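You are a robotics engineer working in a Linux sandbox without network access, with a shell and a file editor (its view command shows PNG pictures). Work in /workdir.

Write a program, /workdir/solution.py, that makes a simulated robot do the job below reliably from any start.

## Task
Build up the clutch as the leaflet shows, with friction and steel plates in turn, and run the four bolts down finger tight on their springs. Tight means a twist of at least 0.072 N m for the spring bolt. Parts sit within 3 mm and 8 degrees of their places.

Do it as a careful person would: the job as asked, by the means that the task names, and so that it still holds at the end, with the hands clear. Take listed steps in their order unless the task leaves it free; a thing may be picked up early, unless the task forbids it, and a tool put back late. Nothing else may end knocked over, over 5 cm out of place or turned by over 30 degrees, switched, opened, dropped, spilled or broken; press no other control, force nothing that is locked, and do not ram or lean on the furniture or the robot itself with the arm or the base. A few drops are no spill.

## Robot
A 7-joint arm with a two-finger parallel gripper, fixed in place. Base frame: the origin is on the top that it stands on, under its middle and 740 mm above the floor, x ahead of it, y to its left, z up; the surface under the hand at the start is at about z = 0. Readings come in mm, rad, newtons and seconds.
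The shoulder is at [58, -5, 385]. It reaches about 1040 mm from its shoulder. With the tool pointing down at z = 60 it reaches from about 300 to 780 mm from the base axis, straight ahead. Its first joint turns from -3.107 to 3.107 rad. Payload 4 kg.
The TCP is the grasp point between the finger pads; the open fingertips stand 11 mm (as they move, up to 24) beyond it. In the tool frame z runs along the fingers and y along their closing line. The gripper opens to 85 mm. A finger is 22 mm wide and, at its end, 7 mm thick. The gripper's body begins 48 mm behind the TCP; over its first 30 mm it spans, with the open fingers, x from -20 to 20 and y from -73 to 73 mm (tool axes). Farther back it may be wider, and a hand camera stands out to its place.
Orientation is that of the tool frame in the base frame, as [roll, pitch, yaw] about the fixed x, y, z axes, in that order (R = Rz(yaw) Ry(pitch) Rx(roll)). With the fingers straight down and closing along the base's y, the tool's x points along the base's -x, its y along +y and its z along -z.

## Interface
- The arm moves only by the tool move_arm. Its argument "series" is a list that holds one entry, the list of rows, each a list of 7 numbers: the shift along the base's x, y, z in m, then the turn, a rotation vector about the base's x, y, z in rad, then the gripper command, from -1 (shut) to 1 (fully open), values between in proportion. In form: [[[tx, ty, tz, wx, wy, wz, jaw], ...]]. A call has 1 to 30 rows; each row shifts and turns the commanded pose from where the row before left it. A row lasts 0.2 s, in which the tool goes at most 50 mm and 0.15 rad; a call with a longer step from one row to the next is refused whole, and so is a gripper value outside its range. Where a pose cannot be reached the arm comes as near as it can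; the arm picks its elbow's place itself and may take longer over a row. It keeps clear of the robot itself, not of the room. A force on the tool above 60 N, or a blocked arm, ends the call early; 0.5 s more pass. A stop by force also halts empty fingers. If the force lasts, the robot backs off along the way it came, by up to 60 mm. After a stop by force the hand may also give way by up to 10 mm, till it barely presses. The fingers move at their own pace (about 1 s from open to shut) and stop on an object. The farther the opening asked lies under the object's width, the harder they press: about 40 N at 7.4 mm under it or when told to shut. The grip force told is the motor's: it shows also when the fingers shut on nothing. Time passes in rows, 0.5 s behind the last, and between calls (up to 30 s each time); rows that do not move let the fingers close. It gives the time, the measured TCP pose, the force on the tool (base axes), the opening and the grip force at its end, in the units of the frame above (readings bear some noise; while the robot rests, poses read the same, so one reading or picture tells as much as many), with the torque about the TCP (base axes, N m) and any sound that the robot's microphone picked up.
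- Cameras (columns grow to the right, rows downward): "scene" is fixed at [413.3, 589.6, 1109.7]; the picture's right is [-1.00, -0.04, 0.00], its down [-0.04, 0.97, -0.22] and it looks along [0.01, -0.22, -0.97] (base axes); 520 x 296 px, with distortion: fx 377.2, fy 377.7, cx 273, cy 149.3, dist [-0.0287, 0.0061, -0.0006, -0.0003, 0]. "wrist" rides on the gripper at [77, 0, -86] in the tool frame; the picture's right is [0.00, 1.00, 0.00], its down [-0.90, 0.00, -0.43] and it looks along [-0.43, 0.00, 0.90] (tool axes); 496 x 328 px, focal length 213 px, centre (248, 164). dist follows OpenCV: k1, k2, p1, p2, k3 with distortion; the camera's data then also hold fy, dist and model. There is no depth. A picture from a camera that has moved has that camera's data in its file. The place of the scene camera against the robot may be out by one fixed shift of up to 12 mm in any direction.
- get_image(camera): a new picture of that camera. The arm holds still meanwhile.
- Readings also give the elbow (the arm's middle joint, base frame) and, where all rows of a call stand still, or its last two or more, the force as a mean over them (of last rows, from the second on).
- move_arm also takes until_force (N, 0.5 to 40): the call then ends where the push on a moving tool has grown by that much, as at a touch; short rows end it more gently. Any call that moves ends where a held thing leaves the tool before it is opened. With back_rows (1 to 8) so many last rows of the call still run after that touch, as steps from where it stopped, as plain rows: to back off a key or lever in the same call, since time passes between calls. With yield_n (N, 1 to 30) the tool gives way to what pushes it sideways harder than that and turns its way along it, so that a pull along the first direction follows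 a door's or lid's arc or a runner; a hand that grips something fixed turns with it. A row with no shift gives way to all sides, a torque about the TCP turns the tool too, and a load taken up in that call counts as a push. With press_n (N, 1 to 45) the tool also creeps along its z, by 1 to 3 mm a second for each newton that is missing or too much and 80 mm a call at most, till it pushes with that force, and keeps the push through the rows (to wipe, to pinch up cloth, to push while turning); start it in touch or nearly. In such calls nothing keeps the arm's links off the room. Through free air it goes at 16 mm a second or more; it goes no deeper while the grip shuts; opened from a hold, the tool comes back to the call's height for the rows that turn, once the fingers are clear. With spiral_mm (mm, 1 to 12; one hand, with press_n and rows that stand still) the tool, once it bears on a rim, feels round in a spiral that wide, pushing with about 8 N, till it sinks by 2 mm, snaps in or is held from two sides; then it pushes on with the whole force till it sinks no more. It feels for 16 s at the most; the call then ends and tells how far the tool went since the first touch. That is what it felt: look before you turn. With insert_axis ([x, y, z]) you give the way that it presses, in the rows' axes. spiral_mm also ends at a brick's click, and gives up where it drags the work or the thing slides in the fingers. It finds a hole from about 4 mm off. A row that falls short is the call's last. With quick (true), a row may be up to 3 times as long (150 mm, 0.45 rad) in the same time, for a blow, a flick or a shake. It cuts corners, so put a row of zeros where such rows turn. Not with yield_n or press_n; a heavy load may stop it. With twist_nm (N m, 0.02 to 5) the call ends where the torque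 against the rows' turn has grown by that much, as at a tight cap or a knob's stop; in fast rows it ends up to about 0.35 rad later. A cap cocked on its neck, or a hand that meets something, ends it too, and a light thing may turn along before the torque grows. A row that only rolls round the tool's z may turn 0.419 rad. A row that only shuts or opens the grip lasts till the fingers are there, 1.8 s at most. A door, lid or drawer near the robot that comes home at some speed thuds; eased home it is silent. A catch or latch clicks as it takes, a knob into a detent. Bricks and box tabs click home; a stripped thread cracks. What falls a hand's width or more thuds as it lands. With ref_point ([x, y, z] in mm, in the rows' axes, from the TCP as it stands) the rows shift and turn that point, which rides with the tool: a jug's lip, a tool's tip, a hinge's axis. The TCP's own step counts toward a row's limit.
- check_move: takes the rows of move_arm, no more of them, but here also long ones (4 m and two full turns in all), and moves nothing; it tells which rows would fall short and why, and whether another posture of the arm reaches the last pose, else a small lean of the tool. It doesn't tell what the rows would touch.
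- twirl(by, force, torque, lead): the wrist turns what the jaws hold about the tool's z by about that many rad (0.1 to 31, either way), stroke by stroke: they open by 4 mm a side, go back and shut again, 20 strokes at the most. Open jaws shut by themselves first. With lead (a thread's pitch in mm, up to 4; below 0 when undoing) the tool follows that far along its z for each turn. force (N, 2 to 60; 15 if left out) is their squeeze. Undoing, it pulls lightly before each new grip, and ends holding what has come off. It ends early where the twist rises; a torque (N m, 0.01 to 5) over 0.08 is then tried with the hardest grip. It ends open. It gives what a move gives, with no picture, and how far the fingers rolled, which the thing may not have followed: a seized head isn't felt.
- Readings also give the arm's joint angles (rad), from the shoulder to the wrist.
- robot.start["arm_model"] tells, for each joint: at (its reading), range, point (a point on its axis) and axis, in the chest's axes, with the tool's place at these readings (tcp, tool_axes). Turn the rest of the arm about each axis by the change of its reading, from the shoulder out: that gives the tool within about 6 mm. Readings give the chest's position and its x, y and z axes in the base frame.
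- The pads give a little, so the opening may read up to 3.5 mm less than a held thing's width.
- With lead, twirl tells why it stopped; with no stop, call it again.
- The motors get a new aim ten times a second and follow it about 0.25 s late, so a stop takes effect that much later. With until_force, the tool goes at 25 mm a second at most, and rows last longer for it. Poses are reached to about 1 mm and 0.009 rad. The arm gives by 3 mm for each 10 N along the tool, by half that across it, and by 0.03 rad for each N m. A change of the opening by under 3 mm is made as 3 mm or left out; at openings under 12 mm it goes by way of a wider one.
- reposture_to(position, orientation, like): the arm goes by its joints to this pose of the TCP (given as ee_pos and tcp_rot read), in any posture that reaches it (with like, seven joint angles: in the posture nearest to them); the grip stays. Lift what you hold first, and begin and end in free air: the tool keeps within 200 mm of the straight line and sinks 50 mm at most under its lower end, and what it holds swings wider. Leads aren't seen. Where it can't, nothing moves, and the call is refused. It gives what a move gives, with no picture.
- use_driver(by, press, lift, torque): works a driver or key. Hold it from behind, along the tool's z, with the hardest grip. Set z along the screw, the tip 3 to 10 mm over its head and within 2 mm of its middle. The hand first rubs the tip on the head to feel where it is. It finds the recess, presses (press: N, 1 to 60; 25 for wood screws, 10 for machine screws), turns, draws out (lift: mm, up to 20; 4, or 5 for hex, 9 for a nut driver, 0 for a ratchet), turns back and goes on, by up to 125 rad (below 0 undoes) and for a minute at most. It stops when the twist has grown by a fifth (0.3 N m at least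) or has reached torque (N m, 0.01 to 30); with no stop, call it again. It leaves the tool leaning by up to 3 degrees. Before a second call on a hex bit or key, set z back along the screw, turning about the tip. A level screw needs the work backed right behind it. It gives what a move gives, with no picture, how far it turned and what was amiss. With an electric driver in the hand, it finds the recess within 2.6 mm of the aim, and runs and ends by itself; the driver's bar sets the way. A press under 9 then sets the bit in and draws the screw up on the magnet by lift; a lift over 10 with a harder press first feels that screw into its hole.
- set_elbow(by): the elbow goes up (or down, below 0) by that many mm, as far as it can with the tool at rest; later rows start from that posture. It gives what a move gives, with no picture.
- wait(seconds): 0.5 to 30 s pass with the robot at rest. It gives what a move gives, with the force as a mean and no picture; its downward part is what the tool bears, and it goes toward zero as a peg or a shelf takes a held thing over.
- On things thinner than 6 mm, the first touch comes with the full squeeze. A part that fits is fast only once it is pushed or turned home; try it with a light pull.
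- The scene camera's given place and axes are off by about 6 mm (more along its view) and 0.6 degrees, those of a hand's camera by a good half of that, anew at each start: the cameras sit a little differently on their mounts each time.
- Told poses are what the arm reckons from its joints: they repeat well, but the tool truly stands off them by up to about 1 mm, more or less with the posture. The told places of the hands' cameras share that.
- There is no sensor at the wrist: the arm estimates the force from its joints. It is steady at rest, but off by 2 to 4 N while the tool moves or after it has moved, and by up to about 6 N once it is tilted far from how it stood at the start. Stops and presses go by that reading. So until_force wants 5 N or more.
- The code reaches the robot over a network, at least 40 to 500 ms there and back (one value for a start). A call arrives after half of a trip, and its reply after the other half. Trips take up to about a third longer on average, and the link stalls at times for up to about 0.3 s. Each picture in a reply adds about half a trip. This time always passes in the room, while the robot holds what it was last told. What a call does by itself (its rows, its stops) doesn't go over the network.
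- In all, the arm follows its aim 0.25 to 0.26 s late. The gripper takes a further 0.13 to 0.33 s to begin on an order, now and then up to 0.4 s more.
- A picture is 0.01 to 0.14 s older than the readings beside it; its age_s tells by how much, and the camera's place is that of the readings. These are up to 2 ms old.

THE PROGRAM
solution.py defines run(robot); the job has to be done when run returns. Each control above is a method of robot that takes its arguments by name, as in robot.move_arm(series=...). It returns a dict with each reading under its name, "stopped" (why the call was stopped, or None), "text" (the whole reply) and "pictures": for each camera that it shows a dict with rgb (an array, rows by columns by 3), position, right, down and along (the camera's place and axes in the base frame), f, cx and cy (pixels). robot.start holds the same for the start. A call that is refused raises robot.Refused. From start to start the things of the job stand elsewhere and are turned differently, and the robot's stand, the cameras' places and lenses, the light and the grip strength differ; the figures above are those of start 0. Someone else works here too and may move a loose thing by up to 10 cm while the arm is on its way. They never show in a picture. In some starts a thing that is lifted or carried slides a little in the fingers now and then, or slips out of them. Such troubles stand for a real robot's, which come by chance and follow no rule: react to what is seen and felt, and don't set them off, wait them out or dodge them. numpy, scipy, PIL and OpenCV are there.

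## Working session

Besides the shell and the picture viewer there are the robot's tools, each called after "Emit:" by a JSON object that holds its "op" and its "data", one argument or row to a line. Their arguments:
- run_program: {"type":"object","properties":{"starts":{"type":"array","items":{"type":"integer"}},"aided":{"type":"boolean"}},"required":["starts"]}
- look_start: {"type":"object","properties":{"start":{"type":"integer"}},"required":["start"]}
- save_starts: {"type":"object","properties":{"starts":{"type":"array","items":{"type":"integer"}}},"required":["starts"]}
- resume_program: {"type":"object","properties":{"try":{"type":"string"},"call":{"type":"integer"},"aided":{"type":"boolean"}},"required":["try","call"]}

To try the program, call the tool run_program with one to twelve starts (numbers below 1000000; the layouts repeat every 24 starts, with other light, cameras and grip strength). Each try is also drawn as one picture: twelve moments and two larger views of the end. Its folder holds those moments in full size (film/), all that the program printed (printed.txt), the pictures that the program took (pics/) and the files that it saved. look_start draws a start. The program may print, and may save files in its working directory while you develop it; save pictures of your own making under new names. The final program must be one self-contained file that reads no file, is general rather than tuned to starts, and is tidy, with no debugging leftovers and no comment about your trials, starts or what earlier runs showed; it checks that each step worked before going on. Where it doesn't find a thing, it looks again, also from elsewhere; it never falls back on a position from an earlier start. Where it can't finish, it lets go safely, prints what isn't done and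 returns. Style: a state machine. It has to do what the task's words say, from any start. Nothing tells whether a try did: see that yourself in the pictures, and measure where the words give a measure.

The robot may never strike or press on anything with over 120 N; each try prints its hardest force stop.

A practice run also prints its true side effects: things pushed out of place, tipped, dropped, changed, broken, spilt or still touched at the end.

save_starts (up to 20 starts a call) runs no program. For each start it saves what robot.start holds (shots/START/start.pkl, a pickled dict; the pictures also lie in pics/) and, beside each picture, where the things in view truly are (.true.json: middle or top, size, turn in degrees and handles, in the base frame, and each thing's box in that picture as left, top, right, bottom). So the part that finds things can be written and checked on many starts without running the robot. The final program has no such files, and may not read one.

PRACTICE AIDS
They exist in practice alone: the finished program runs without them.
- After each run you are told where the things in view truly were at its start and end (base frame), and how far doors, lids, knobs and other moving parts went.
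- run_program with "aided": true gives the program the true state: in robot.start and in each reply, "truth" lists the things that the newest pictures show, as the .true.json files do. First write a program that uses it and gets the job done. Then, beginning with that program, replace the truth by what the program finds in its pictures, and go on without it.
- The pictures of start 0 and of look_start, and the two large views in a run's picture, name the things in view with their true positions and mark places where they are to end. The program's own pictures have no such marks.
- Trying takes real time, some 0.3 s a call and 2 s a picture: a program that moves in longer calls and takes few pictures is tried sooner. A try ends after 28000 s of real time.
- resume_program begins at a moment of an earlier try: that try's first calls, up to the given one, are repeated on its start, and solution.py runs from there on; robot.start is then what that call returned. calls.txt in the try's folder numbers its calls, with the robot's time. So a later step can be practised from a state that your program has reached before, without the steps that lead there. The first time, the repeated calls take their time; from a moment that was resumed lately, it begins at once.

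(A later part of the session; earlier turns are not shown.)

```bash
cd /workdir && cat src/g_eyes.py src/h_plan.py
```

```text
# ---------------------------------------------------------------------------------------------
# Looking
# ---------------------------------------------------------------------------------------------

class Eyes:
    """Aims the hand camera, and fills the bench with what it sees."""

    def __init__(self, arm, bench):
        self.arm, self.bench = arm, bench
        self.mount = NO_SHIFT                # where the hand camera is, from where it is told to be
        self.mat = None

    def snap(self):
        data = self.arm.robot.get_image(camera="wrist")["pictures"]["wrist"]
        return Picture(data, self.mount, self.arm.pose, self.arm.opening, self.mat)

    @staticmethod
    def aim(target, distance, yaw, slant):
        """The tool's pose for a view toward yaw, slant off the vertical, clear of the fingers."""
        R = rot_z(yaw) @ rot_y(0.33 - slant) @ tool_down(0)
        sight = heading(yaw) * np.sin(slant) - UP * np.cos(slant)
        return Pose(target - distance * sight - R @ CAMERA_ON_TOOL.p, R)

    def look(self, target, distance, slant=0.2, yaw=None, hiders=(), unlike=()):
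        """Takes a picture of a place, from as near to the wished view as the arm can get.

        The view is not blocked by the hiders, and differs from those of the pictures in unlike.
        """
        arm, solids, views = self.arm, self.bench.airspace(), []
        for way, lean, span in itertools.product(np.arange(16) * PI / 8 + (yaw or 0.0),
                                                 np.arange(-0.35, 1.0, 0.15), (1.0, 1.2, 1.5)):
            pose = self.aim(target, span * distance, way, lean)
            sight = unit(pose(CAMERA_ON_TOOL.p) - target)
            cost = 1.5 * abs(abs(lean) - slant) + 0.3 * (lean < 0) + 2.5 * (span - 1)
            cost += 0 if yaw is None else abs(wrap(way - yaw))
            cost += 0.15 * np.arccos(np.clip((np.sum(pose.R * arm.pose.R) - 1) / 2, -1, 1))
            cost += sum(3 * max(0, 1.3 * slant - np.arccos(min(1, sight @ unit(other.camera.p - target))))
                        for other in unlike)
            views.append((cost, pose))
        way = np.linspace(0, 1, 40)[4:, None]
        ranked = []
        for cost, pose in sorted(views, key=lambda view: view[0]):
            if len(ranked) >= 4 and cost > min(item[0] for item in ranked):
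                break
            if (arm.hand_gaps(pose.p[None], pose.R[None], solids)[0] < 8 or 0 > clearance(
                    list(hiders) + STAND, target + way * (pose(CAMERA_ON_TOOL.p) - target), 6, False)):
                continue
            best = arm.choose(pose, solids, arm.joints)
            if best:
                ranked.append((cost + 0.5 * best[0], pose))
        for _, pose in sorted(ranked, key=lambda item: item[0])[:4]:
            try:
                arm.travel(pose)
            except NoWay:
                continue
            return self.snap()
        raise NoWay("no view of a place")

    def look_round(self, views):
        """Pictures for those of the views, given as arguments of look, that can be had."""
        pictures = []
        for view in views:
            try:
                pictures.append(self.look(*view))
            except NoWay:
                continue
        return pictures

    def find_basket(self):
        """Finds the basket and returns a picture of it from above."""
        scene = Picture(self.arm.robot.get_image(camera="scene")["pictures"]["scene"])
        places = [pose.p for pose in sorted(spot_baskets(scene), key=lambda pose: pose.p[0] < 150)]
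        places += [SHOULDER * [1, 1, 0] + 470 * heading(turn) for turn in (0, 0.6, -0.6, 1.2, -1.2)]
        for place in places:
            for picture in self.look_round([(place, 440, 0.1)]):
                basket = locate_basket(picture, place)
                if basket is None:
                    continue
                self.mat = mat_colour(picture, basket)
                picture.set_mat(self.mat)
                scene.set_mat(mat_colour(scene, basket))
                self.bench.basket = face_leaflet([picture, scene], basket)
                if self.bench.basket is not None:
                    return picture
        raise Trouble("the clutch basket was not found")

    def learn_station(self):
        """Finds the fixed things, and the error of the hand camera's mount by views of the basket."""
        bench = self.bench
        pictures = [self.find_basket()]
        bench.headroom = 110
        outward = bearing_of(bench.basket.p - SHOULDER)
        for height, distance, views in ((50, 300, ((0.45, 1), (0.45, -1), (0.45, 0))),
                                        (70, 190, ((0.5, 1), (0.5, -1), (0.5, 0), (0.1, 0)))):
            pictures += self.look_round((bench.basket.p + height * UP, distance, slant,
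                                         outward + side * PI / 2, bench.fixtures()[-1:])
                                        for slant, side in views)
            bench.basket, share, self.mount = calibrate(pictures, bench.basket, self.mount)
            bench.leaflet = locate_leaflet(pictures, bench.basket)
            bench.headroom = 90
        if share < 0.5:
            raise Trouble("the basket could not be measured")
        bench.overview = pictures + self.survey()
        bench.leaflet = locate_leaflet(bench.overview, bench.basket)
        if bench.leaflet is None:
            raise Trouble("the leaflet was not found")
        bench.block = locate_block(bench.overview, bench.basket.p, STATION_HALF, bench.fixtures())
        if bench.block is None:
            raise Trouble("the spring block was not found")
        bench.take_stock(bench.overview)
        bench.headroom = 24

    def survey(self, radius=300, turn=0.0):
        """Pictures of the whole station."""
        hiders = [leaflet_solid(self.bench.leaflet or self.bench.basket @ level(0, -158))]
        places = [self.bench.basket(radius * heading(turn + k * PI / 4)) for k in range(5)]
        if flat_distance(places[0], self.arm.pose.p) > flat_distance(places[-1], self.arm.pose.p):
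            places.reverse()
        return self.look_round((place, 400, 0.2, None, hiders) for place in places)

    def inspect(self, part):
        """Measures a part in close pictures and returns them, or None if it is not there."""
        bench, kind, pictures = self.bench, part.kind, []
        distance, slant = (215, 0.35) if kind in PLATES else (165, 0.62)
        for _ in range(3):
            hiders = bench.hiders(part.middle, part)
            blocking = [solid for solid in hiders if solid.distance(part.middle + 30 * UP) < 60]
            pictures.append(self.look(part.middle + 4 * UP, distance, slant, None, blocking, pictures))
            if len(pictures) > 1 and bench.measure(part, pictures):
                return pictures
        return None

    def drift(self, picture, name, held):
        """How far the basket or the block seems shifted as the arm stands now."""
        bench = self.bench
        if name not in ("basket", "block"):
            return NO_SHIFT
        pose, outline = (bench.basket, BASKET_OUTLINE) if name == "basket" else (bench.block, BLOCK_OUTLINE)
        hiders = basket_hiders(bench.basket) + held.kind.solids(held.pose) + [
            solid for part in bench.fitted if part.kind not in PLATES[:2] for solid in part.solids()]
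        found, share = fit_outline([picture], outline, pose, freedoms((2, 2, 2, 0, 0, 0.01)), (3, 2, 1.5, 1.5),
                                   lambda _: hiders)
        note("drift", share, found.offset_from(pose))
        return found @ pose.inverse if share > 0.45 else NO_SHIFT


# ---------------------------------------------------------------------------------------------
# Planning how a part is held and where it is let go
# ---------------------------------------------------------------------------------------------

MOST_LEAN = np.radians(51)
HOVER = 36.0                                 # the hand stops this far above a grip to look
LET_GO = 4.0                                 # the jaws open by this much to let go
TURNS = np.arange(24) * PI / 12


@dataclass
class Pinch:
    """A place to hold a part: the pads close along the y of a frame given in the part's own."""
    frame: Pose
    width: float
    depth: float                             # how far the fingertips should reach past its origin
    cost: float = 0.0
    sure: bool = True                        # False if the part may turn as the jaws shut


def wall_pinch(radius, angle, z, width, cost=0.0):
    return Pinch(Pose(radius * heading(angle) + z * UP, rot_z(angle - PI / 2)), width, 7.5, cost)


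def rough_pinches(part):
    """Pinches across a small part from any side, to lift it out of a tight place."""
    points, pinches = part.pose(part.kind.points()), []
    for yaw in TURNS[:12]:
        across = Pose(part.middle, rot_z(yaw)).local(points)
        low, high = across.min(0), across.max(0)
        frame = Pose(part.middle, rot_z(yaw)) @ Pose((low + high) / 2)
        pinches.append(Pinch(part.pose.inverse @ frame, high[1] - low[1], 7.0, sure=False))
    return pinches


HEAD_PINCH = Pinch(level(0, 0, 5.2), 11.0, 3.2)
PINCHES = {
    FRICTION: [wall_pinch(49.7, PI / 8, 1.5, 11.7), wall_pinch(52.6, 0.0, 1.5, 18.1, 0.5)],
    STEEL: [wall_pinch(48.0, 0.0, 1.0, 14.5), wall_pinch(48.5, PI / 12, 1.0, 14.0, 0.1)],
    PRESSURE: [Pinch(level(0, 0, 14.5), 33.2, 5.0)],
    BEARING: [Pinch(level(0, 0, 5.5), 26.0, 3.7)],
    PIN: [Pinch(level(0, 0, 18.8), 15.0, 5.0)],
    SPRING: [Pinch(level(0, 0, 19.0), 17.0, 7.0)],
    BOLT: [Pinch(level(0, 0, 0.6), 19.0, 7.0)],
}


@dataclass
class Target:
    """Where a part may be put, as poses that are all as good, and what that asks of the grip."""
    name: str
    poses: list
    drop: float                              # how far above it the part may be let go
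    top: float                               # the height of the things round it
    lean: float = MOST_LEAN
    pinches: list = None
    snug: bool = False                       # whether it may have to be felt for
    fall: float = 0.0                        # how far the part slides on by itself


@dataclass
class Grip:
    pinch: Pinch
    hold: Pose                               # the tool in the part's frame
    start: Pose                              # the part, turned about its z to suit the hold
    gape: float                              # the opening before the jaws shut


def lean_of(R):
    """How far the fingers point away from straight down."""
    return np.arccos(np.clip(-R[..., 2, 2], -1, 1))


class Planner:
    """Finds the cheapest way to take a part and put it on a target."""

    def __init__(self, arm, bench, part, clutter=()):
        self.arm, self.part = arm, part
        self.solids = bench.obstacles(part) + list(clutter)
        self.reach_costs = {}

    def reach_cost(self, tool):
        """How awkward it is for the arm to come down to a pose; infinite if it cannot."""
        key = tuple(np.round(np.r_[tool.p / 12, 40 * tool.R[:, 1:].ravel()]))
        if key not in self.reach_costs:
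            cost, near = np.inf, self.arm.joints
            above = self.arm.choose(tool.shifted((HOVER + 12) * UP), self.solids, near)
            if above:
                below = self.arm.choose(tool, self.solids, above[1])
                if below and np.abs(below[1] - above[1]).max() < 0.7:
                    cost = 0.4 * (above[0] + below[0])
            self.reach_costs[key] = cost
        return self.reach_costs[key]

    def gaps(self, tools, openings, rise=0.0, extra=()):
        """For each tool pose, the least gap round the fingers and that round the rest of the hand."""
        p, R = np.array([tool.p for tool in tools]) + rise * UP, np.array([tool.R for tool in tools])
        tips, balls = p + 10 * R[:, :, 2], hand_balls(openings[-1])
        fingers = np.vstack([finger_points(round(opening)) for opening in openings])
        near = [solid for solid in self.solids + list(extra) if solid.distance(tips).min() < 55]
        body = clearance(self.solids, p[:, None] + np.einsum("nij,kj->nki", R, balls[:, :3]), balls[:, 3])
        return clearance(near, p[:, None] + np.einsum("nij,kj->nki", R, fingers)), body

    def cheapest(self, tools, costs):
        """The least total cost among the tool poses, with its index."""
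        best = np.inf, None
        for k in np.argsort(costs):
            if costs[k] >= best[0]:
                break
            best = min(best, (costs[k] + self.reach_cost(tools[k]), k), key=lambda item: item[0])
        return best

    def best_grip(self, pinch, hold):
        """The cost and the grip that suit a hold best."""
        kind, pose = self.part.kind, self.part.pose
        turns = (np.arange(kind.repeats) * 2 * PI / kind.repeats if kind.marks is not None
                 else TURNS if abs(pose.axis[2]) > 0.97 else [0.0])
        starts = [pose.turned(turn) for turn in turns]
        tools, best = [start @ hold for start in starts], (np.inf, None)
        for spare, penalty in ((10, 0.0), (6, 0.5)):
            if best[0] <= penalty:
                break
            openings = (pinch.width + 2, pinch.width + spare)
            fingers, body = self.gaps(tools, openings)
            costs = np.where((fingers > 0.5) & (body > 3), penalty, np.inf)
            if np.isfinite(costs).any():
                aside, _ = self.gaps(tools, openings, 4.0)
                costs += 0.3 * np.maximum(0, 4 - aside) + 0.04 * np.maximum(0, 15 - body)
                cost, k = self.cheapest(tools, costs)
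                if cost < best[0]:
                    best = cost, Grip(pinch, hold, starts[k], pinch.width + spare)
        return best

    def rises(self, pinch, hold, goals, drop):
        """For each goal, how far above it the hand is clear enough to let go."""
        tools = [goal @ hold for goal in goals]
        openings = (pinch.width, pinch.width + LET_GO)
        rises, open_ones = np.full(len(tools), np.inf), np.arange(len(tools))
        rise = 0.0
        while rise <= drop and len(open_ones):
            fingers, body = self.gaps([tools[k] for k in open_ones], openings, rise)
            short = np.maximum(1.0 - fingers, 5.0 - body)
            rises[open_ones[short <= 0]] = rise
            open_ones = open_ones[short > 0]
            rise += max(0.5, short[short > 0].min(initial=99))
        return rises

    def best_goal(self, pinch, hold, target):
        """The cost, and the pose on the target with the height above it, that suit a hold best."""
        goals = [goal for goal in target.poses if lean_of(goal.R @ hold.R) < target.lean + 0.02]
        if not goals:
            return np.inf, None
        rises = self.rises(pinch, hold, goals, target.drop)
        if not np.isfinite(rises).any():
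            return np.inf, None
        tools = [(goal @ hold).shifted(min(rise, target.drop) * UP) for goal, rise in zip(goals, rises)]
        _, body = self.gaps(tools, (pinch.width,))
        cost, k = self.cheapest(tools, 0.06 * rises + 0.04 * np.maximum(0, 15 - body))
        return cost, None if k is None else (goals[k], rises[k])

    def holds(self, target):
        """Pinches with tool poses in the part's frame, each with a cost, the cheapest first."""
        kind, pose, found = self.part.kind, self.part.pose, []
        goals = np.array([goal.R for goal in target.poses])
        for pinch, lean, flip in itertools.product(target.pinches or PINCHES[kind],
                                                   np.radians(np.arange(-50, 51, 5)), (0, PI)):
            upward = pose.R[2] @ pinch.frame.R
            slope = np.arctan2(upward[0], upward[2]) if upward[2] < 0.97 else 0.0
            R = pinch.frame.R @ rot_y(lean + slope) @ tool_down(flip)
            last = lean_of(goals @ R).min()
            if last > target.lean + 0.01:
                continue
            for short, aside in itertools.product((0, 1.5, 3, 4.5, 6.3), (0, -4, 4, -7, 7)):
                depth = pinch.depth - short
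                hold = Pose(pinch.frame.p + R @ (aside, 0, depth - finger_reach(pinch.width)), R)
                own = kind.solids(NO_SHIFT)[:1 if kind in PLATES else 3]
                if depth > 1 and (not aside or abs(lean) > 0.25) and 0.3 < clearance(
                        own, hold(finger_points(round(pinch.width + 6))), table=False):
                    cost = pinch.cost + lean ** 2 + last ** 2 + 0.3 * abs(lean) + 0.07 * abs(aside)
                    found.append((cost + 4 * (1 / depth - 1 / pinch.depth) + 0.06 * short, pinch, hold))
        return sorted(found, key=lambda item: item[0])

    def plan(self, target):
        """The best grip for putting the part on a target, or None."""
        best = np.inf, None
        for cost, pinch, hold in self.holds(target):
            if cost + 0.4 >= best[0]:
                break
            taking, grip = self.best_grip(pinch, hold)
            if cost + taking < best[0]:
                total = cost + taking + self.best_goal(pinch, hold, target)[0]
                best = min(best, (total, grip), key=lambda item: item[0])
        return best[1]
```

```bash
cd /workdir && cat src/i_hand.py src/j_job.py; echo ------; cat devbase.py dev3.py build.py; echo -----; cat lib.py
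```

```text
# ---------------------------------------------------------------------------------------------
# Taking parts and putting them down
# ---------------------------------------------------------------------------------------------

class Hand:
    """Carries out planned grips, trimming each by a picture taken just before it."""

    def __init__(self, arm, eyes, bench):
        self.arm, self.eyes, self.bench = arm, eyes, bench

    def pick(self, part, grip):
        arm, bench, kind = self.arm, self.bench, part.kind
        arm.set_jaws(grip.gape)
        arm.travel((grip.start @ grip.hold).shifted(HOVER * UP))
        lying = 0.3 < grip.start.tilt < 2.8
        free = freedoms((4, 4, 2, 0.02, 0.02, 0.04) if kind in PLATES else (4, 4, 0, 0, 0, 0.15 * lying))
        pose, quality = refit(kind, self.eyes.snap(), grip.start, free, bench.hiders(part.middle, part),
                              bench.alike(part), kind is BOLT and grip.start.tilt < 0.1)
        note("hover", kind.name, quality, pose.offset_from(grip.start))
        part.measured = False
        if quality < 0.45 or flat_distance(pose.p, grip.start.p) > 7:
            raise Trouble(f"the {kind.name} is no longer where it was")
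        tool = pose @ grip.hold
        arm.settle(tool.shifted(24 * UP))
        if arm.line(tool, 5, touch=8):
            if arm.pose.p[2] > tool.p[2] + 2.5:
                raise Trouble(f"the fingers met something beside the {kind.name}")
            arm.lift(1)
        arm.set_jaws(0)
        note("grip", arm.opening, grip.pinch.width, arm.pose.offset_from(tool))
        if not (-4 if grip.pinch.sure else -10) < arm.opening - grip.pinch.width < 3:
            raise Trouble(f"the {kind.name} was not gripped as planned")
        grip.hold = pose.inverse @ arm.pose
        grip.hold.p += grip.hold.R[:, 1] * ((grip.pinch.frame.p - grip.hold.p) @ grip.hold.R[:, 1])
        self.take_load(part, grip)
        if arm.line(arm.pose.shifted(12 * UP), 5, touch=15):
            raise Trouble(f"the {kind.name} is caught on something")
        arm.lift(HOVER - 4)

    def take_load(self, part, grip):
        kind = part.kind
        balls = (np.c_[(kind.radius - 7) * heading(TURNS), np.full(24, 9.0)] if kind in PLATES
                 else np.array([[*kind.middle, 16]]))
        self.arm.load = np.c_[grip.hold.local(balls[:, :3]), balls[:, 3]]
        part.pose = self.arm.pose @ grip.hold.inverse

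    def check_hold(self, part, grip):
        """Finds how the part sits in the fingers; returns the picture that shows it."""
        arm, kind, picture = self.arm, part.kind, self.eyes.snap()
        pose = arm.pose @ grip.hold.inverse
        free = freedoms((4, 2, 4, 0.06, 0.1, 0.06) if kind in PLATES else (3, 0.5, 0.7, 0, 0.12, 0), arm.pose.R)
        found, quality = refit(kind, picture, pose, free, [], self.bench.alike(part))
        note("hold", kind.name, quality, found.offset_from(pose).reshape(2, 3) @ arm.pose.R)
        if grip.pinch.sure:
            if quality < 0.4:
                raise Trouble(f"the {kind.name} is not seen in the fingers")
            grip.hold = found.inverse @ arm.pose
        self.take_load(part, grip)
        return picture

    def put(self, part, grip, target):
        arm, bench, kind = self.arm, self.bench, part.kind
        planner = Planner(arm, bench, part)
        _, choice = planner.best_goal(grip.pinch, grip.hold, target)
        if choice is None:
            raise NoWay(f"the {kind.name} cannot be put on the {target.name} as it is held")
        goal, rise = choice
        lowest = min(goal(kind.points())[:, 2].min(), (goal @ grip.hold)(finger_points(20))[:, 2].min())
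        clear = max(target.top - lowest, rise)
        arm.travel((goal @ grip.hold).shifted((clear + 16) * UP))
        picture = self.check_hold(part, grip)
        rise = min(planner.rises(grip.pinch, grip.hold, [goal], target.drop)[0], target.drop)
        goal = self.eyes.drift(picture, target.name, part) @ goal
        tool = (goal @ grip.hold).shifted(rise * UP)
        arm.settle(tool.shifted((clear - rise + 4) * UP))
        touched = arm.line(tool, 5, touch=6)
        note("down", touched, rise, arm.pose.offset_from(tool), arm.force)
        if touched and target.snug and arm.pose.p[2] > tool.p[2] + 1.5:
            arm.call("move_arm", series=[[[0, 0, 0, 0, 0, 0, arm.jaw]] * 2], press_n=9, spiral_mm=4,
                     insert_axis=[0, 0, -1])
            note("spiral", arm.pose.offset_from(tool), arm.force, arm.reading["text"][-300:])
        self.let_go(grip.pinch.width + LET_GO)
        part.pose, part.measured = goal.shifted(-target.fall * UP), False
        arm.lift(max(target.top + 20 - arm.pose(finger_points(20))[:, 2].min(), 20))

    def let_go(self, opening):
        self.arm.load = None
        self.arm.set_jaws(opening)


# ---------------------------------------------------------------------------------------------
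# The job
# ---------------------------------------------------------------------------------------------

STEPS = [FRICTION, STEEL] * 3 + [FRICTION, PRESSURE, BEARING, PIN] + [SPRING] * 4 + [BOLT] * 4
PLATE_SEAT, BEARING_SEAT, PIN_SEAT, SPRING_SEAT, SPRING_TOP = 59.8, 74.1, 67.6, 65.3, 92.3


def seat(bench, kind, post=None):
    """The target in the clutch for the next part of a kind."""
    def poses(z, count, place=(0, 0)):
        return [bench.basket @ level(*place[:2], z, 2 * PI * k / count) for k in range(count)]

    done = sum(part.kind is kind for part in bench.fitted)
    if kind in (FRICTION, STEEL):
        height = FLANGE_TOP + 5 * done + 3 * (kind is STEEL)
        return Target("basket", poses(RIM_TOP + 5, kind.repeats), 12, POST_TOP, fall=RIM_TOP + 5 - height)
    if kind is PRESSURE:
        return Target("basket", poses(PLATE_SEAT, 4), 8, POST_TOP, 0.5, snug=True)
    if kind is BEARING:
        return Target("basket", poses(BEARING_SEAT, 8), 3.5, POST_TOP, 0.3, snug=True)
    if kind is PIN:
        return Target("basket", poses(PIN_SEAT, 8), 6, POST_TOP, 0.3, snug=True)
    if kind is SPRING:
        return Target("basket", poses(SPRING_SEAT, 24, POSTS[done]), 10, SPRING_TOP, 0.4, snug=True)
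    return Target("basket", poses(SPRING_TOP, 24, POSTS[done]), 2, SPRING_TOP + 9, 0.02, [HEAD_PINCH], True)


def mat_target(part, spots, tilts):
    """The target for laying a part on the mat at one of some tilts."""
    turns = [rot_z(yaw) @ tilt for yaw in TURNS[::2] for tilt in tilts]
    return Target("mat", [part.kind.resting(spot, R, 0.5) for spot in spots for R in turns], 10, 24)


def targets(bench, part, wanted):
    """Where a part may go next, the most useful first. Unless it is wanted, it is laid aside."""
    kind, tilt = part.kind, np.degrees(part.pose.tilt)
    if wanted and tilt < 20:
        yield seat(bench, kind)
    if kind is BOLT and 20 < tilt < 85:
        yield Target("block", [bench.block @ level(*WIDE_HOLE, yaw) for yaw in TURNS], 9, 27)
    spots = bench.free_spots(kind.radius + 25, bench.basket((0, 270, 0)), part)[:2]
    for rest in {BOLT: (61, 110), PIN: (0, 90), SPRING: (0,)}.get(kind, (0,)):
        if rest < tilt - 20 or kind.circles is not None:
            yield mat_target(part, spots, [rot_y(np.radians(side * rest)) for side in {-1, 1 if rest else -1}])
    if kind.circles is None:
        target = mat_target(part, spots, [part.pose.R])
        target.pinches = rough_pinches(part)
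        yield target


class Job:
    """The state machine. Each state is a method that returns the next state."""

    def __init__(self, robot):
        self.bench = Bench(min(265, robot.start["ee_pos"][2] - 40))
        self.arm = Arm(robot, self.bench.airspace)
        self.eyes = Eyes(self.arm, self.bench)
        self.hand = Hand(self.arm, self.eyes, self.bench)
        self.part = self.grip = self.target = self.pictures = None
        self.lost_at = None                  # where a part that is missing was last known
        self.troubles = 0                    # since the last part was fitted

    @property
    def wanted(self):
        return STEPS[len(self.bench.fitted)]

    def run(self, state):
        while state is not None:
            try:
                state = state()
            except Trouble as trouble:
                print(f"Trouble: {trouble}")
                self.troubles += 1
                state = self.recover if self.troubles < 12 else None

    def learn(self):
        self.eyes.learn_station()
        return self.choose

    def choose(self):
        bench = self.bench
        if len(bench.fitted) == len(STEPS):
            return None
        parts = bench.parts(self.wanted)
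        rings = bench.parts(FRICTION) + bench.parts(STEEL)
        for plate in bench.parts(PRESSURE):
            covers = any(flat_distance(ring.middle, plate.middle) < 118 for ring in rings)
            hides = not parts and self.wanted in (FRICTION, STEEL)
            if plate.pose.p[2] > 6 and (covers or hides):
                parts = [plate]
        if not parts:
            return self.search
        self.part = min(parts, key=lambda part: (part.failures, part is not self.part,
                                                 flat_distance(part.middle, self.arm.pose.p)))
        return self.inspect

    def search(self):
        bench, eyes, kind = self.bench, self.eyes, self.wanted
        self.arm.set_jaws(85)
        if self.lost_at is not None:
            place, self.lost_at = self.lost_at * [1, 1, 0], None
            pictures = []
            for _ in range(3):
                pictures += eyes.look_round([(place, 270, 0.4, None, bench.fixtures()[1:], pictures)])
        else:
            pictures = bench.overview = eyes.survey()
        bench.take_stock(pictures, [kind])
        if not bench.parts(kind):
            raise Trouble(f"no {kind.name} was found")
        return self.choose

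    def inspect(self):
        self.arm.set_jaws(85)
        self.pictures = self.eyes.inspect(self.part)
        if self.pictures is None:
            self.lose(self.part)
            raise Trouble(f"the {self.part.kind.name} is not where it was thought to be")
        return self.plan

    def lose(self, part):
        self.bench.loose.remove(part)
        self.lost_at, self.part = part.middle, None

    def plan(self):
        bench, part = self.bench, self.part
        planner = Planner(self.arm, bench, part, [bench.clutter(self.pictures, part.middle)])
        for self.target in targets(bench, part, part.kind is self.wanted):
            self.grip = planner.plan(self.target)
            if self.grip is not None:
                return self.pick
        raise NoWay(f"no way to grip the {part.kind.name}")

    def pick(self):
        self.hand.pick(self.part, self.grip)
        self.hand.check_hold(self.part, self.grip)
        return self.put

    def put(self):
        self.hand.put(self.part, self.grip, self.target)
        if self.target.name == "basket":
            return self.check
        return self.inspect

    def check(self):
        self.bench.loose.remove(self.part)
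        self.bench.fitted.append(self.part)
        self.part.measured, self.troubles = True, 0
        return self.tighten if self.part.kind is BOLT else self.choose

    def tighten(self):
        arm, part = self.arm, self.part
        tool = part.pose @ self.grip.hold
        arm.set_jaws(19)
        arm.settle(tool.shifted(14 * UP))
        arm.line(tool.shifted(-3 * UP), 4, touch=6)
        note("on head", arm.pose.offset_from(tool), arm.force)
        for _ in range(4):
            arm.call("twirl", by=31, force=15, torque=0.12, lead=1.0)
            note("twirl", arm.pose.offset_from(tool), arm.opening, arm.reading["text"][:700])
        arm.jaw = arm.opening / 42.5 - 1
        arm.lift(40)
        return self.choose

    def recover(self):
        arm, part = self.arm, self.part
        if part is not None:
            part.failures += 1
        if arm.load is not None:
            spots = self.bench.free_spots(part.kind.radius + 25, arm.pose.p, part)[:2]
            self.grip.pinch = Pinch(self.grip.pinch.frame, self.grip.pinch.width, 0, sure=False)
            self.hand.put(part, self.grip, mat_target(part, spots, [part.pose.R]))
        elif self.grip is not None:
            if arm.opening < self.grip.gape - 3:
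                arm.set_jaws(self.grip.gape)
            if arm.pose.p[2] < 130:
                arm.lift(45)
        self.grip = None
        return self.choose if self.bench.block is not None else self.learn


def run(robot):
    job = Job(robot)
    job.run(job.learn)
------
import pickle, time as _time, sys, os, traceback
LOG=[]; TAG=['']; CALLS=[0]; ARM=[None]
np.set_printoptions(suppress=True,linewidth=220,precision=3)
def _f(v):
    if isinstance(v,np.ndarray):
        v=v.ravel()
        if len(v)==6: return '[%.1f %.1f %.1f | %.1f %.1f %.1f]'%(*v[:3],*np.degrees(v[3:]))
        return '['+' '.join('%.1f'%x for x in v)+']'
    if isinstance(v,(float,np.floating)): return '%.2f'%v
    return str(v)
def note(*a): print('#%d/%d %.0fs'%(CALLS[0],len(LOG)-1,ARM[0].reading['time'] if ARM[0] else 0),*[_f(v) for v in a])
def snap(self):
    r=self.arm.robot.get_image(camera="wrist"); data=r["pictures"]["wrist"]
    LOG.append(dict(data={k:v for k,v in data.items() if k!='rgb'},tool=(self.arm.pose.p,self.arm.pose.R),opening=self.arm.opening,mount=(self.mount.p,self.mount.R),mat=self.mat,truth=r.get('truth'),q=self.arm.joints,time=self.arm.reading['time'],tag=TAG[0],call=CALLS[0]))
    return Picture(data, self.mount, self.arm.pose, self.arm.opening, self.mat)
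Eyes.snap=snap
class Proxy:
    def __init__(s,r): s._r=r; s.start=r.start; s.Refused=r.Refused
    def __getattr__(s,n):
        f=getattr(s._r,n)
        def g(**k):
            CALLS[0]+=1; return f(**k)
        return g
def run(robot):
    try: body(Proxy(robot))
    except Exception: print(traceback.format_exc())
    pickle.dump(LOG,open('log.pkl','wb'))
    print('\n'*40+' '*3000)
def pr(arm,tag=''):
    r=arm.reading; note(tag,r['ee_pos'],r['tcp_rot'],'w',r['grip_width'],r['grasp_force'],'F',r['contact_force'],'M',r['moment'],(r['stopped'] or '')[:90],{k:v for k,v in r.items() if k not in ('stopped','text','time','ee_pos','tcp_rot','contact_force','moment','grip_width','grasp_force','joint angles','elbow',"joints allow a turn about the tool's z of",'chest position','chest axes','truth','pictures') and not k.startswith('stopped') and not k.startswith('hardest')} or '')
def tr(name,b,near=None,d=70,src=None):
    out=[t for t in (src or LOG[-1]).get('truth') or [] if name in t['name'] and (near is None or flat_distance(t['centre'],near)<d)]
    for t in out: print('      T',t['name'],_f(b.local(t['centre'])),'yaw %.0f'%wrap(t['yaw']-np.degrees(b.yaw),360),'tilt',t['tilt'])
    return out
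def _wrap(name):
    f=getattr(Job,name)
    def g(self):
        TAG[0]=(name,self.part.kind.name if self.part else '',len(self.bench.fitted)); t0=_time.time()
        if name=='choose': save(self)
        nxt=f(self); b=self.bench.basket; part=self.part
        if name=='learn':
            LOG[-1]['basket']=(b.p,b.R,self.eyes.mount.p,self.eyes.mount.R); LOG[-1]['more']=(self.bench.leaflet.p,self.bench.leaflet.R,self.bench.block.p,self.bench.block.R)
        if name in ('learn','search'): note(name,[(p.kind.name[:3],b.local(p.middle).round().astype(int).tolist()) for p in self.bench.loose if name=='learn' or p.kind is self.wanted])
        if name=='inspect':
            note('=====',len(self.bench.fitted),part.kind.name,b.local(part.middle),'tilt %.0f'%np.degrees(part.pose.tilt),len(self.pictures)); tr(part.kind.name,b,part.middle,20)
        if name=='plan':
            grip=self.grip; note('plan',self.target.name,np.degrees(self.target.poses[0].tilt),'w',grip.pinch.width,grip.gape,'lean',np.degrees(lean_of(grip.start.R@grip.hold.R)),grip.hold.local(grip.pinch.frame.p),'t',_time.time()-t0)
        if name=='put': self.eyes.snap(); tr(part.kind.name,b,part.middle,25)
        if name in ('check','tighten') and LOOK:
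            self.arm.set_jaws(85); pics=[]
            for k in range(2): pics.append(self.eyes.look(part.middle,170,0.5,None,self.bench.fixtures()[12:13],pics))
        return nxt
    g.__name__=name; setattr(Job,name,g)
for _n in 'learn choose search inspect plan pick put check tighten recover'.split(): _wrap(_n)
LOOK=True
def save(job):
    b=job.bench
    P=lambda parts:[(p.kind.name,p.pose.p,p.pose.R,p.measured) for p in parts]
    CK[CALLS[0]]=dict(fix=[(x.p,x.R) for x in (b.basket,b.leaflet,b.block,job.eyes.mount)],mat=job.eyes.mat,loose=P(b.loose),fitted=P(b.fitted),jaw=job.arm.jaw,arm=(job.arm.rest,job.arm.pivots,job.arm.axes,job.arm.rest_pose.p,job.arm.rest_pose.R),time=job.arm.reading['time'])
    pickle.dump(CK,open('ck.pkl','wb'))
CK={}
def body(robot):
    try: print(os.getcwd(), os.listdir('/workdir')[:3])
    except Exception as e: print(e)
    job=Job(robot); ARM[0]=job.arm
    job.run(job.learn)
import sys,glob
src=''.join(open(f).read() for f in sorted(glob.glob('/workdir/src/*.py')))
for extra in sys.argv[1:]: src+='\n'+open(extra).read()
open('/workdir/solution.py','w').write(src.rstrip()+'\n'); compile(src,'s','exec')
-----
import glob,pickle,json,time
for _f in sorted(glob.glob('/workdir/src/*.py')): exec(compile(open(_f).read(),_f,'exec'))
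from util import mont
def start(s): return pickle.load(open(f'/workdir/shots/{s}/start.pkl','rb'))
def show(pic,pts=None,sc=2,box=None,mask=False,col=(0,255,0)):
    im=pic.rgb.copy()
    if mask: im[...,0]+=60*(1-pic.free)
    im=cv2.resize(np.clip(im,0,255).astype(np.uint8)[...,::-1],None,fx=sc,fy=sc,interpolation=cv2.INTER_CUBIC)
    if pts is not None:
        uv=(pic.project(pts)+.5)*sc-.5
        for u,v in uv:
            if 0<=u<im.shape[1]-1 and 0<=v<im.shape[0]-1: im[int(round(v)),int(round(u))]=col; im[int(round(v)),int(round(u))+(sc>1)-(u>im.shape[1]-3)]=col
        if box:
            m=np.median(uv,0).astype(int); im=cv2.getRectSubPix(im,(2*box,2*box),(float(m[0]),float(m[1])))
    return im
def lab(im,t): cv2.putText(im,str(t),(3,14),0,.45,(0,255,255),1); return im
def loadlog(d,mount=None,keep=lambda l:True):
    L=pickle.load(open(d+'/log.pkl','rb')); fs=sorted(glob.glob(d+'/pics/*_wrist.png'),key=lambda f:int(f.split('/')[-1].split('_')[0]))[-len(L):]
    cal=[l['basket'] for l in L if 'basket' in l]
    out=[]
    for l,f in zip(L,fs):
        if not keep(l): continue
        data=dict(l['data'],rgb=cv2.imread(f)[...,::-1].copy())
        m=mount or (Pose(*cal[-1][2:]) if cal else Pose(*l['mount']))
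        p=Picture(data,m,Pose(*l['tool']),l['opening'],L[-1]['mat']); p.log=l; p.file=f; out.append(p)
    return out,(Pose(*cal[-1][:2]) if cal else None)
np.set_printoptions(suppress=True,linewidth=200)
def loadcal(run):
    P,b=loadlog(run); C=[p for p in P if p.log['tag'] in ('top','cal')][-8:]
    b,sh,m=calibrate(C,b,NO_SHIFT)
    for p in P: p.camera=p.told@m
    return P,b,m
import os
def rundir(s): return sorted(d for d in glob.glob(f'/workdir/runs/*_start{s}') if os.path.basename(d)[:3] in ('009','010','011'))[-1]
def dataset(s):
    P,b=loadlog(rundir(s)); 
    T=[]
    for p in P:
        for t in p.log['truth'] or []:
            if all(t['name']!=u['name'] or flat_distance(t['centre'],u['centre'])>5 for u in T): T.append(t)
    return P,b,T
def ortho(p,pose,hx,hy,z,res):
    x,y=np.meshgrid(np.arange(-hx,hx+1e-6,res),np.arange(hy,-hy-1e-6,-res))
    uv=p.project(pose(np.stack([x,y,0*x+z],-1))).astype(np.float32)
    im=np.clip(cv2.remap(p.rgb,uv,None,cv2.INTER_CUBIC),0,255).astype(np.uint8)[...,::-1].copy()
    return im
def ticks(im,hx,hy,res,step):
    for v in np.arange(-(hx//step)*step,hx,step): cv2.line(im,(int((v+hx)/res),0),(int((v+hx)/res),8),(0,255,0)); cv2.putText(im,'%d'%v,(int((v+hx)/res)-8,20),0,.35,(0,255,0))
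    for v in np.arange(-(hy//step)*step,hy,step): cv2.line(im,(0,int((hy-v)/res)),(8,int((hy-v)/res)),(0,255,0)); cv2.putText(im,'%d'%v,(10,int((hy-v)/res)+4),0,.35,(0,255,0))
    return im
def measure(pics,make,par,free,reaches=(3,2,1.5,1,1),shift=.7):
    par=dict(par); off=np.zeros((len(pics),3))
    for reach in reaches:
        o=make(par); obs=[]
        for p,d in zip(pics,off):
            X=o.points+d; seen=p.sees(X); n,of,v=p.find_edges(X,o.tangents,reach); obs.append((seen&v,p.project(X)+n*of[:,None],n))
        def res(x):
            o=make(dict(par,**dict(zip(free,x)))); D=x[len(free):].reshape(-1,3)
            return np.concatenate([((p.project(o.points+d)-uv)*n).sum(1)[ok] for p,d,(ok,uv,n) in zip(pics,D,obs)]+[D.ravel()*shift*4])
        r=optimize.least_squares(res,np.r_[[par[k] for k in free],off.ravel()],loss='cauchy',f_scale=.4,max_nfev=12); par.update(zip(free,r.x)); off=r.x[len(free):].reshape(-1,3)
    print({k:round(float(par[k]),2) for k in free},'med',np.median(abs(r.fun)).round(2))
    return par,off
exec(open('/workdir/known.py').read())
def dataset(s):
    k=KNOWN[s]; m=Pose(vec(*k['m'][:3]),rot(k['m'][3:])); P,_=loadlog(rundir(s),m); b=level(*k['b'][:2],0,k['b'][2])
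    T=[]
    for p in P:
        for t in p.log['truth'] or []:
            if all(t['name']!=u['name'] or flat_distance(t['centre'],u['centre'])>5 for u in T): T.append(t)
    return P,b,T
def leaf(s): k=KNOWN[s]; return level(*k['lf'][:2],2,k['lf'][2])
def close(s,run='014',name=None):
    P,b=loadlog(f'/workdir/runs/{run}_start{s}',keep=lambda l:name is None or l['tag'][0]==name); L=pickle.load(open(f'/workdir/runs/{run}_start{s}/log.pkl','rb')); more=[l['more'] for l in L if 'more' in l][0]
    B=Bench(24); B.basket=b; B.leaflet=Pose(*more[:2]); B.block=Pose(*more[2:]); B.overview=[p for p in P if p.log['tag']=='cal']
    G={}
    for p in P:
        if isinstance(p.log['tag'],tuple): G.setdefault(str(p.log['tag']),[]).append(p)
    T=[]
    for p in P:
        for t in p.log['truth'] or []:
            if all(t['name']!=u['name'] or flat_distance(t['centre'],u['centre'])>5 for u in T): T.append(t)
    T+=[t for t in [dict(name=n,centre=c,yaw=y,tilt=t) for n,c,y,t in KNOWN[s]['T']] if all(t['name']!=u['name'] or flat_distance(t['centre'],u['centre'])>5 for u in T)]
    out=[]
    for Q in G.values():
        kind=[k for k in KINDS if k.name==Q[0].log['tag'][0]][0]; c=vec(*Q[0].log['tag'][1])
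        t=[t for t in T if flat_distance(t['centre'],c)<15 and t['name'].split()[-1]==kind.name.split()[-1]]
        out.append((kind,c,Q,t[0] if t else None))
    return B,out
def crop(p,c,half=35,sc=3):
    im=cv2.getRectSubPix(p.rgb[...,::-1].astype(np.uint8).copy(),(2*half,2*half),tuple(map(float,p.project(c))))
    return cv2.resize(im,None,fx=sc,fy=sc,interpolation=cv2.INTER_CUBIC)
def pics(run,s,idx):
    d=f'/workdir/runs/{run}_start{s}'; L=pickle.load(open(d+'/log.pkl','rb')); fs=sorted(glob.glob(d+'/pics/*_wrist.png'),key=lambda f:int(f.split('/')[-1].split('_')[0]))[-len(L):]
    out=[]
    for i in idx:
        l=L[i]; p=Picture(dict(l['data'],rgb=cv2.imread(fs[i])[...,::-1].copy()),Pose(*L[-1]['mount']),Pose(*l['tool']),l['opening'],L[-1]['mat']); p.log=l; p.i=i; out.append(p)
    return out
def sheet(P,name='a',cols=3,sc=1):
    ims=[lab(show(p,sc=sc),'%s %s'%(p.i,p.log['tag'])) for p in P]
    while len(ims)%cols: ims.append(ims[0]*0)
    cv2.imwrite(f'/workdir/v/{name}.png',np.vstack([np.hstack(ims[k:k+cols]) for k in range(0,len(ims),cols)]))
def state(run,s,call):
    C=pickle.load(open(f'/workdir/runs/{run}_start{s}/ck.pkl','rb')); c=C[max(k for k in C if k<=call)]
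    B=Bench(24); B.basket,B.leaflet,B.block,_=[Pose(*x) for x in c['fix']]
    mk=lambda L:[Part([k for k in KINDS if k.name==n][0],Pose(p,R),m) for n,p,R,m in L]
    B.loose,B.fitted=mk(c['loose']),mk(c['fitted']); return B
def logof(run,s): return pickle.load(open(f'/workdir/runs/{run}_start{s}/log.pkl','rb'))
def note(*a): pass
```

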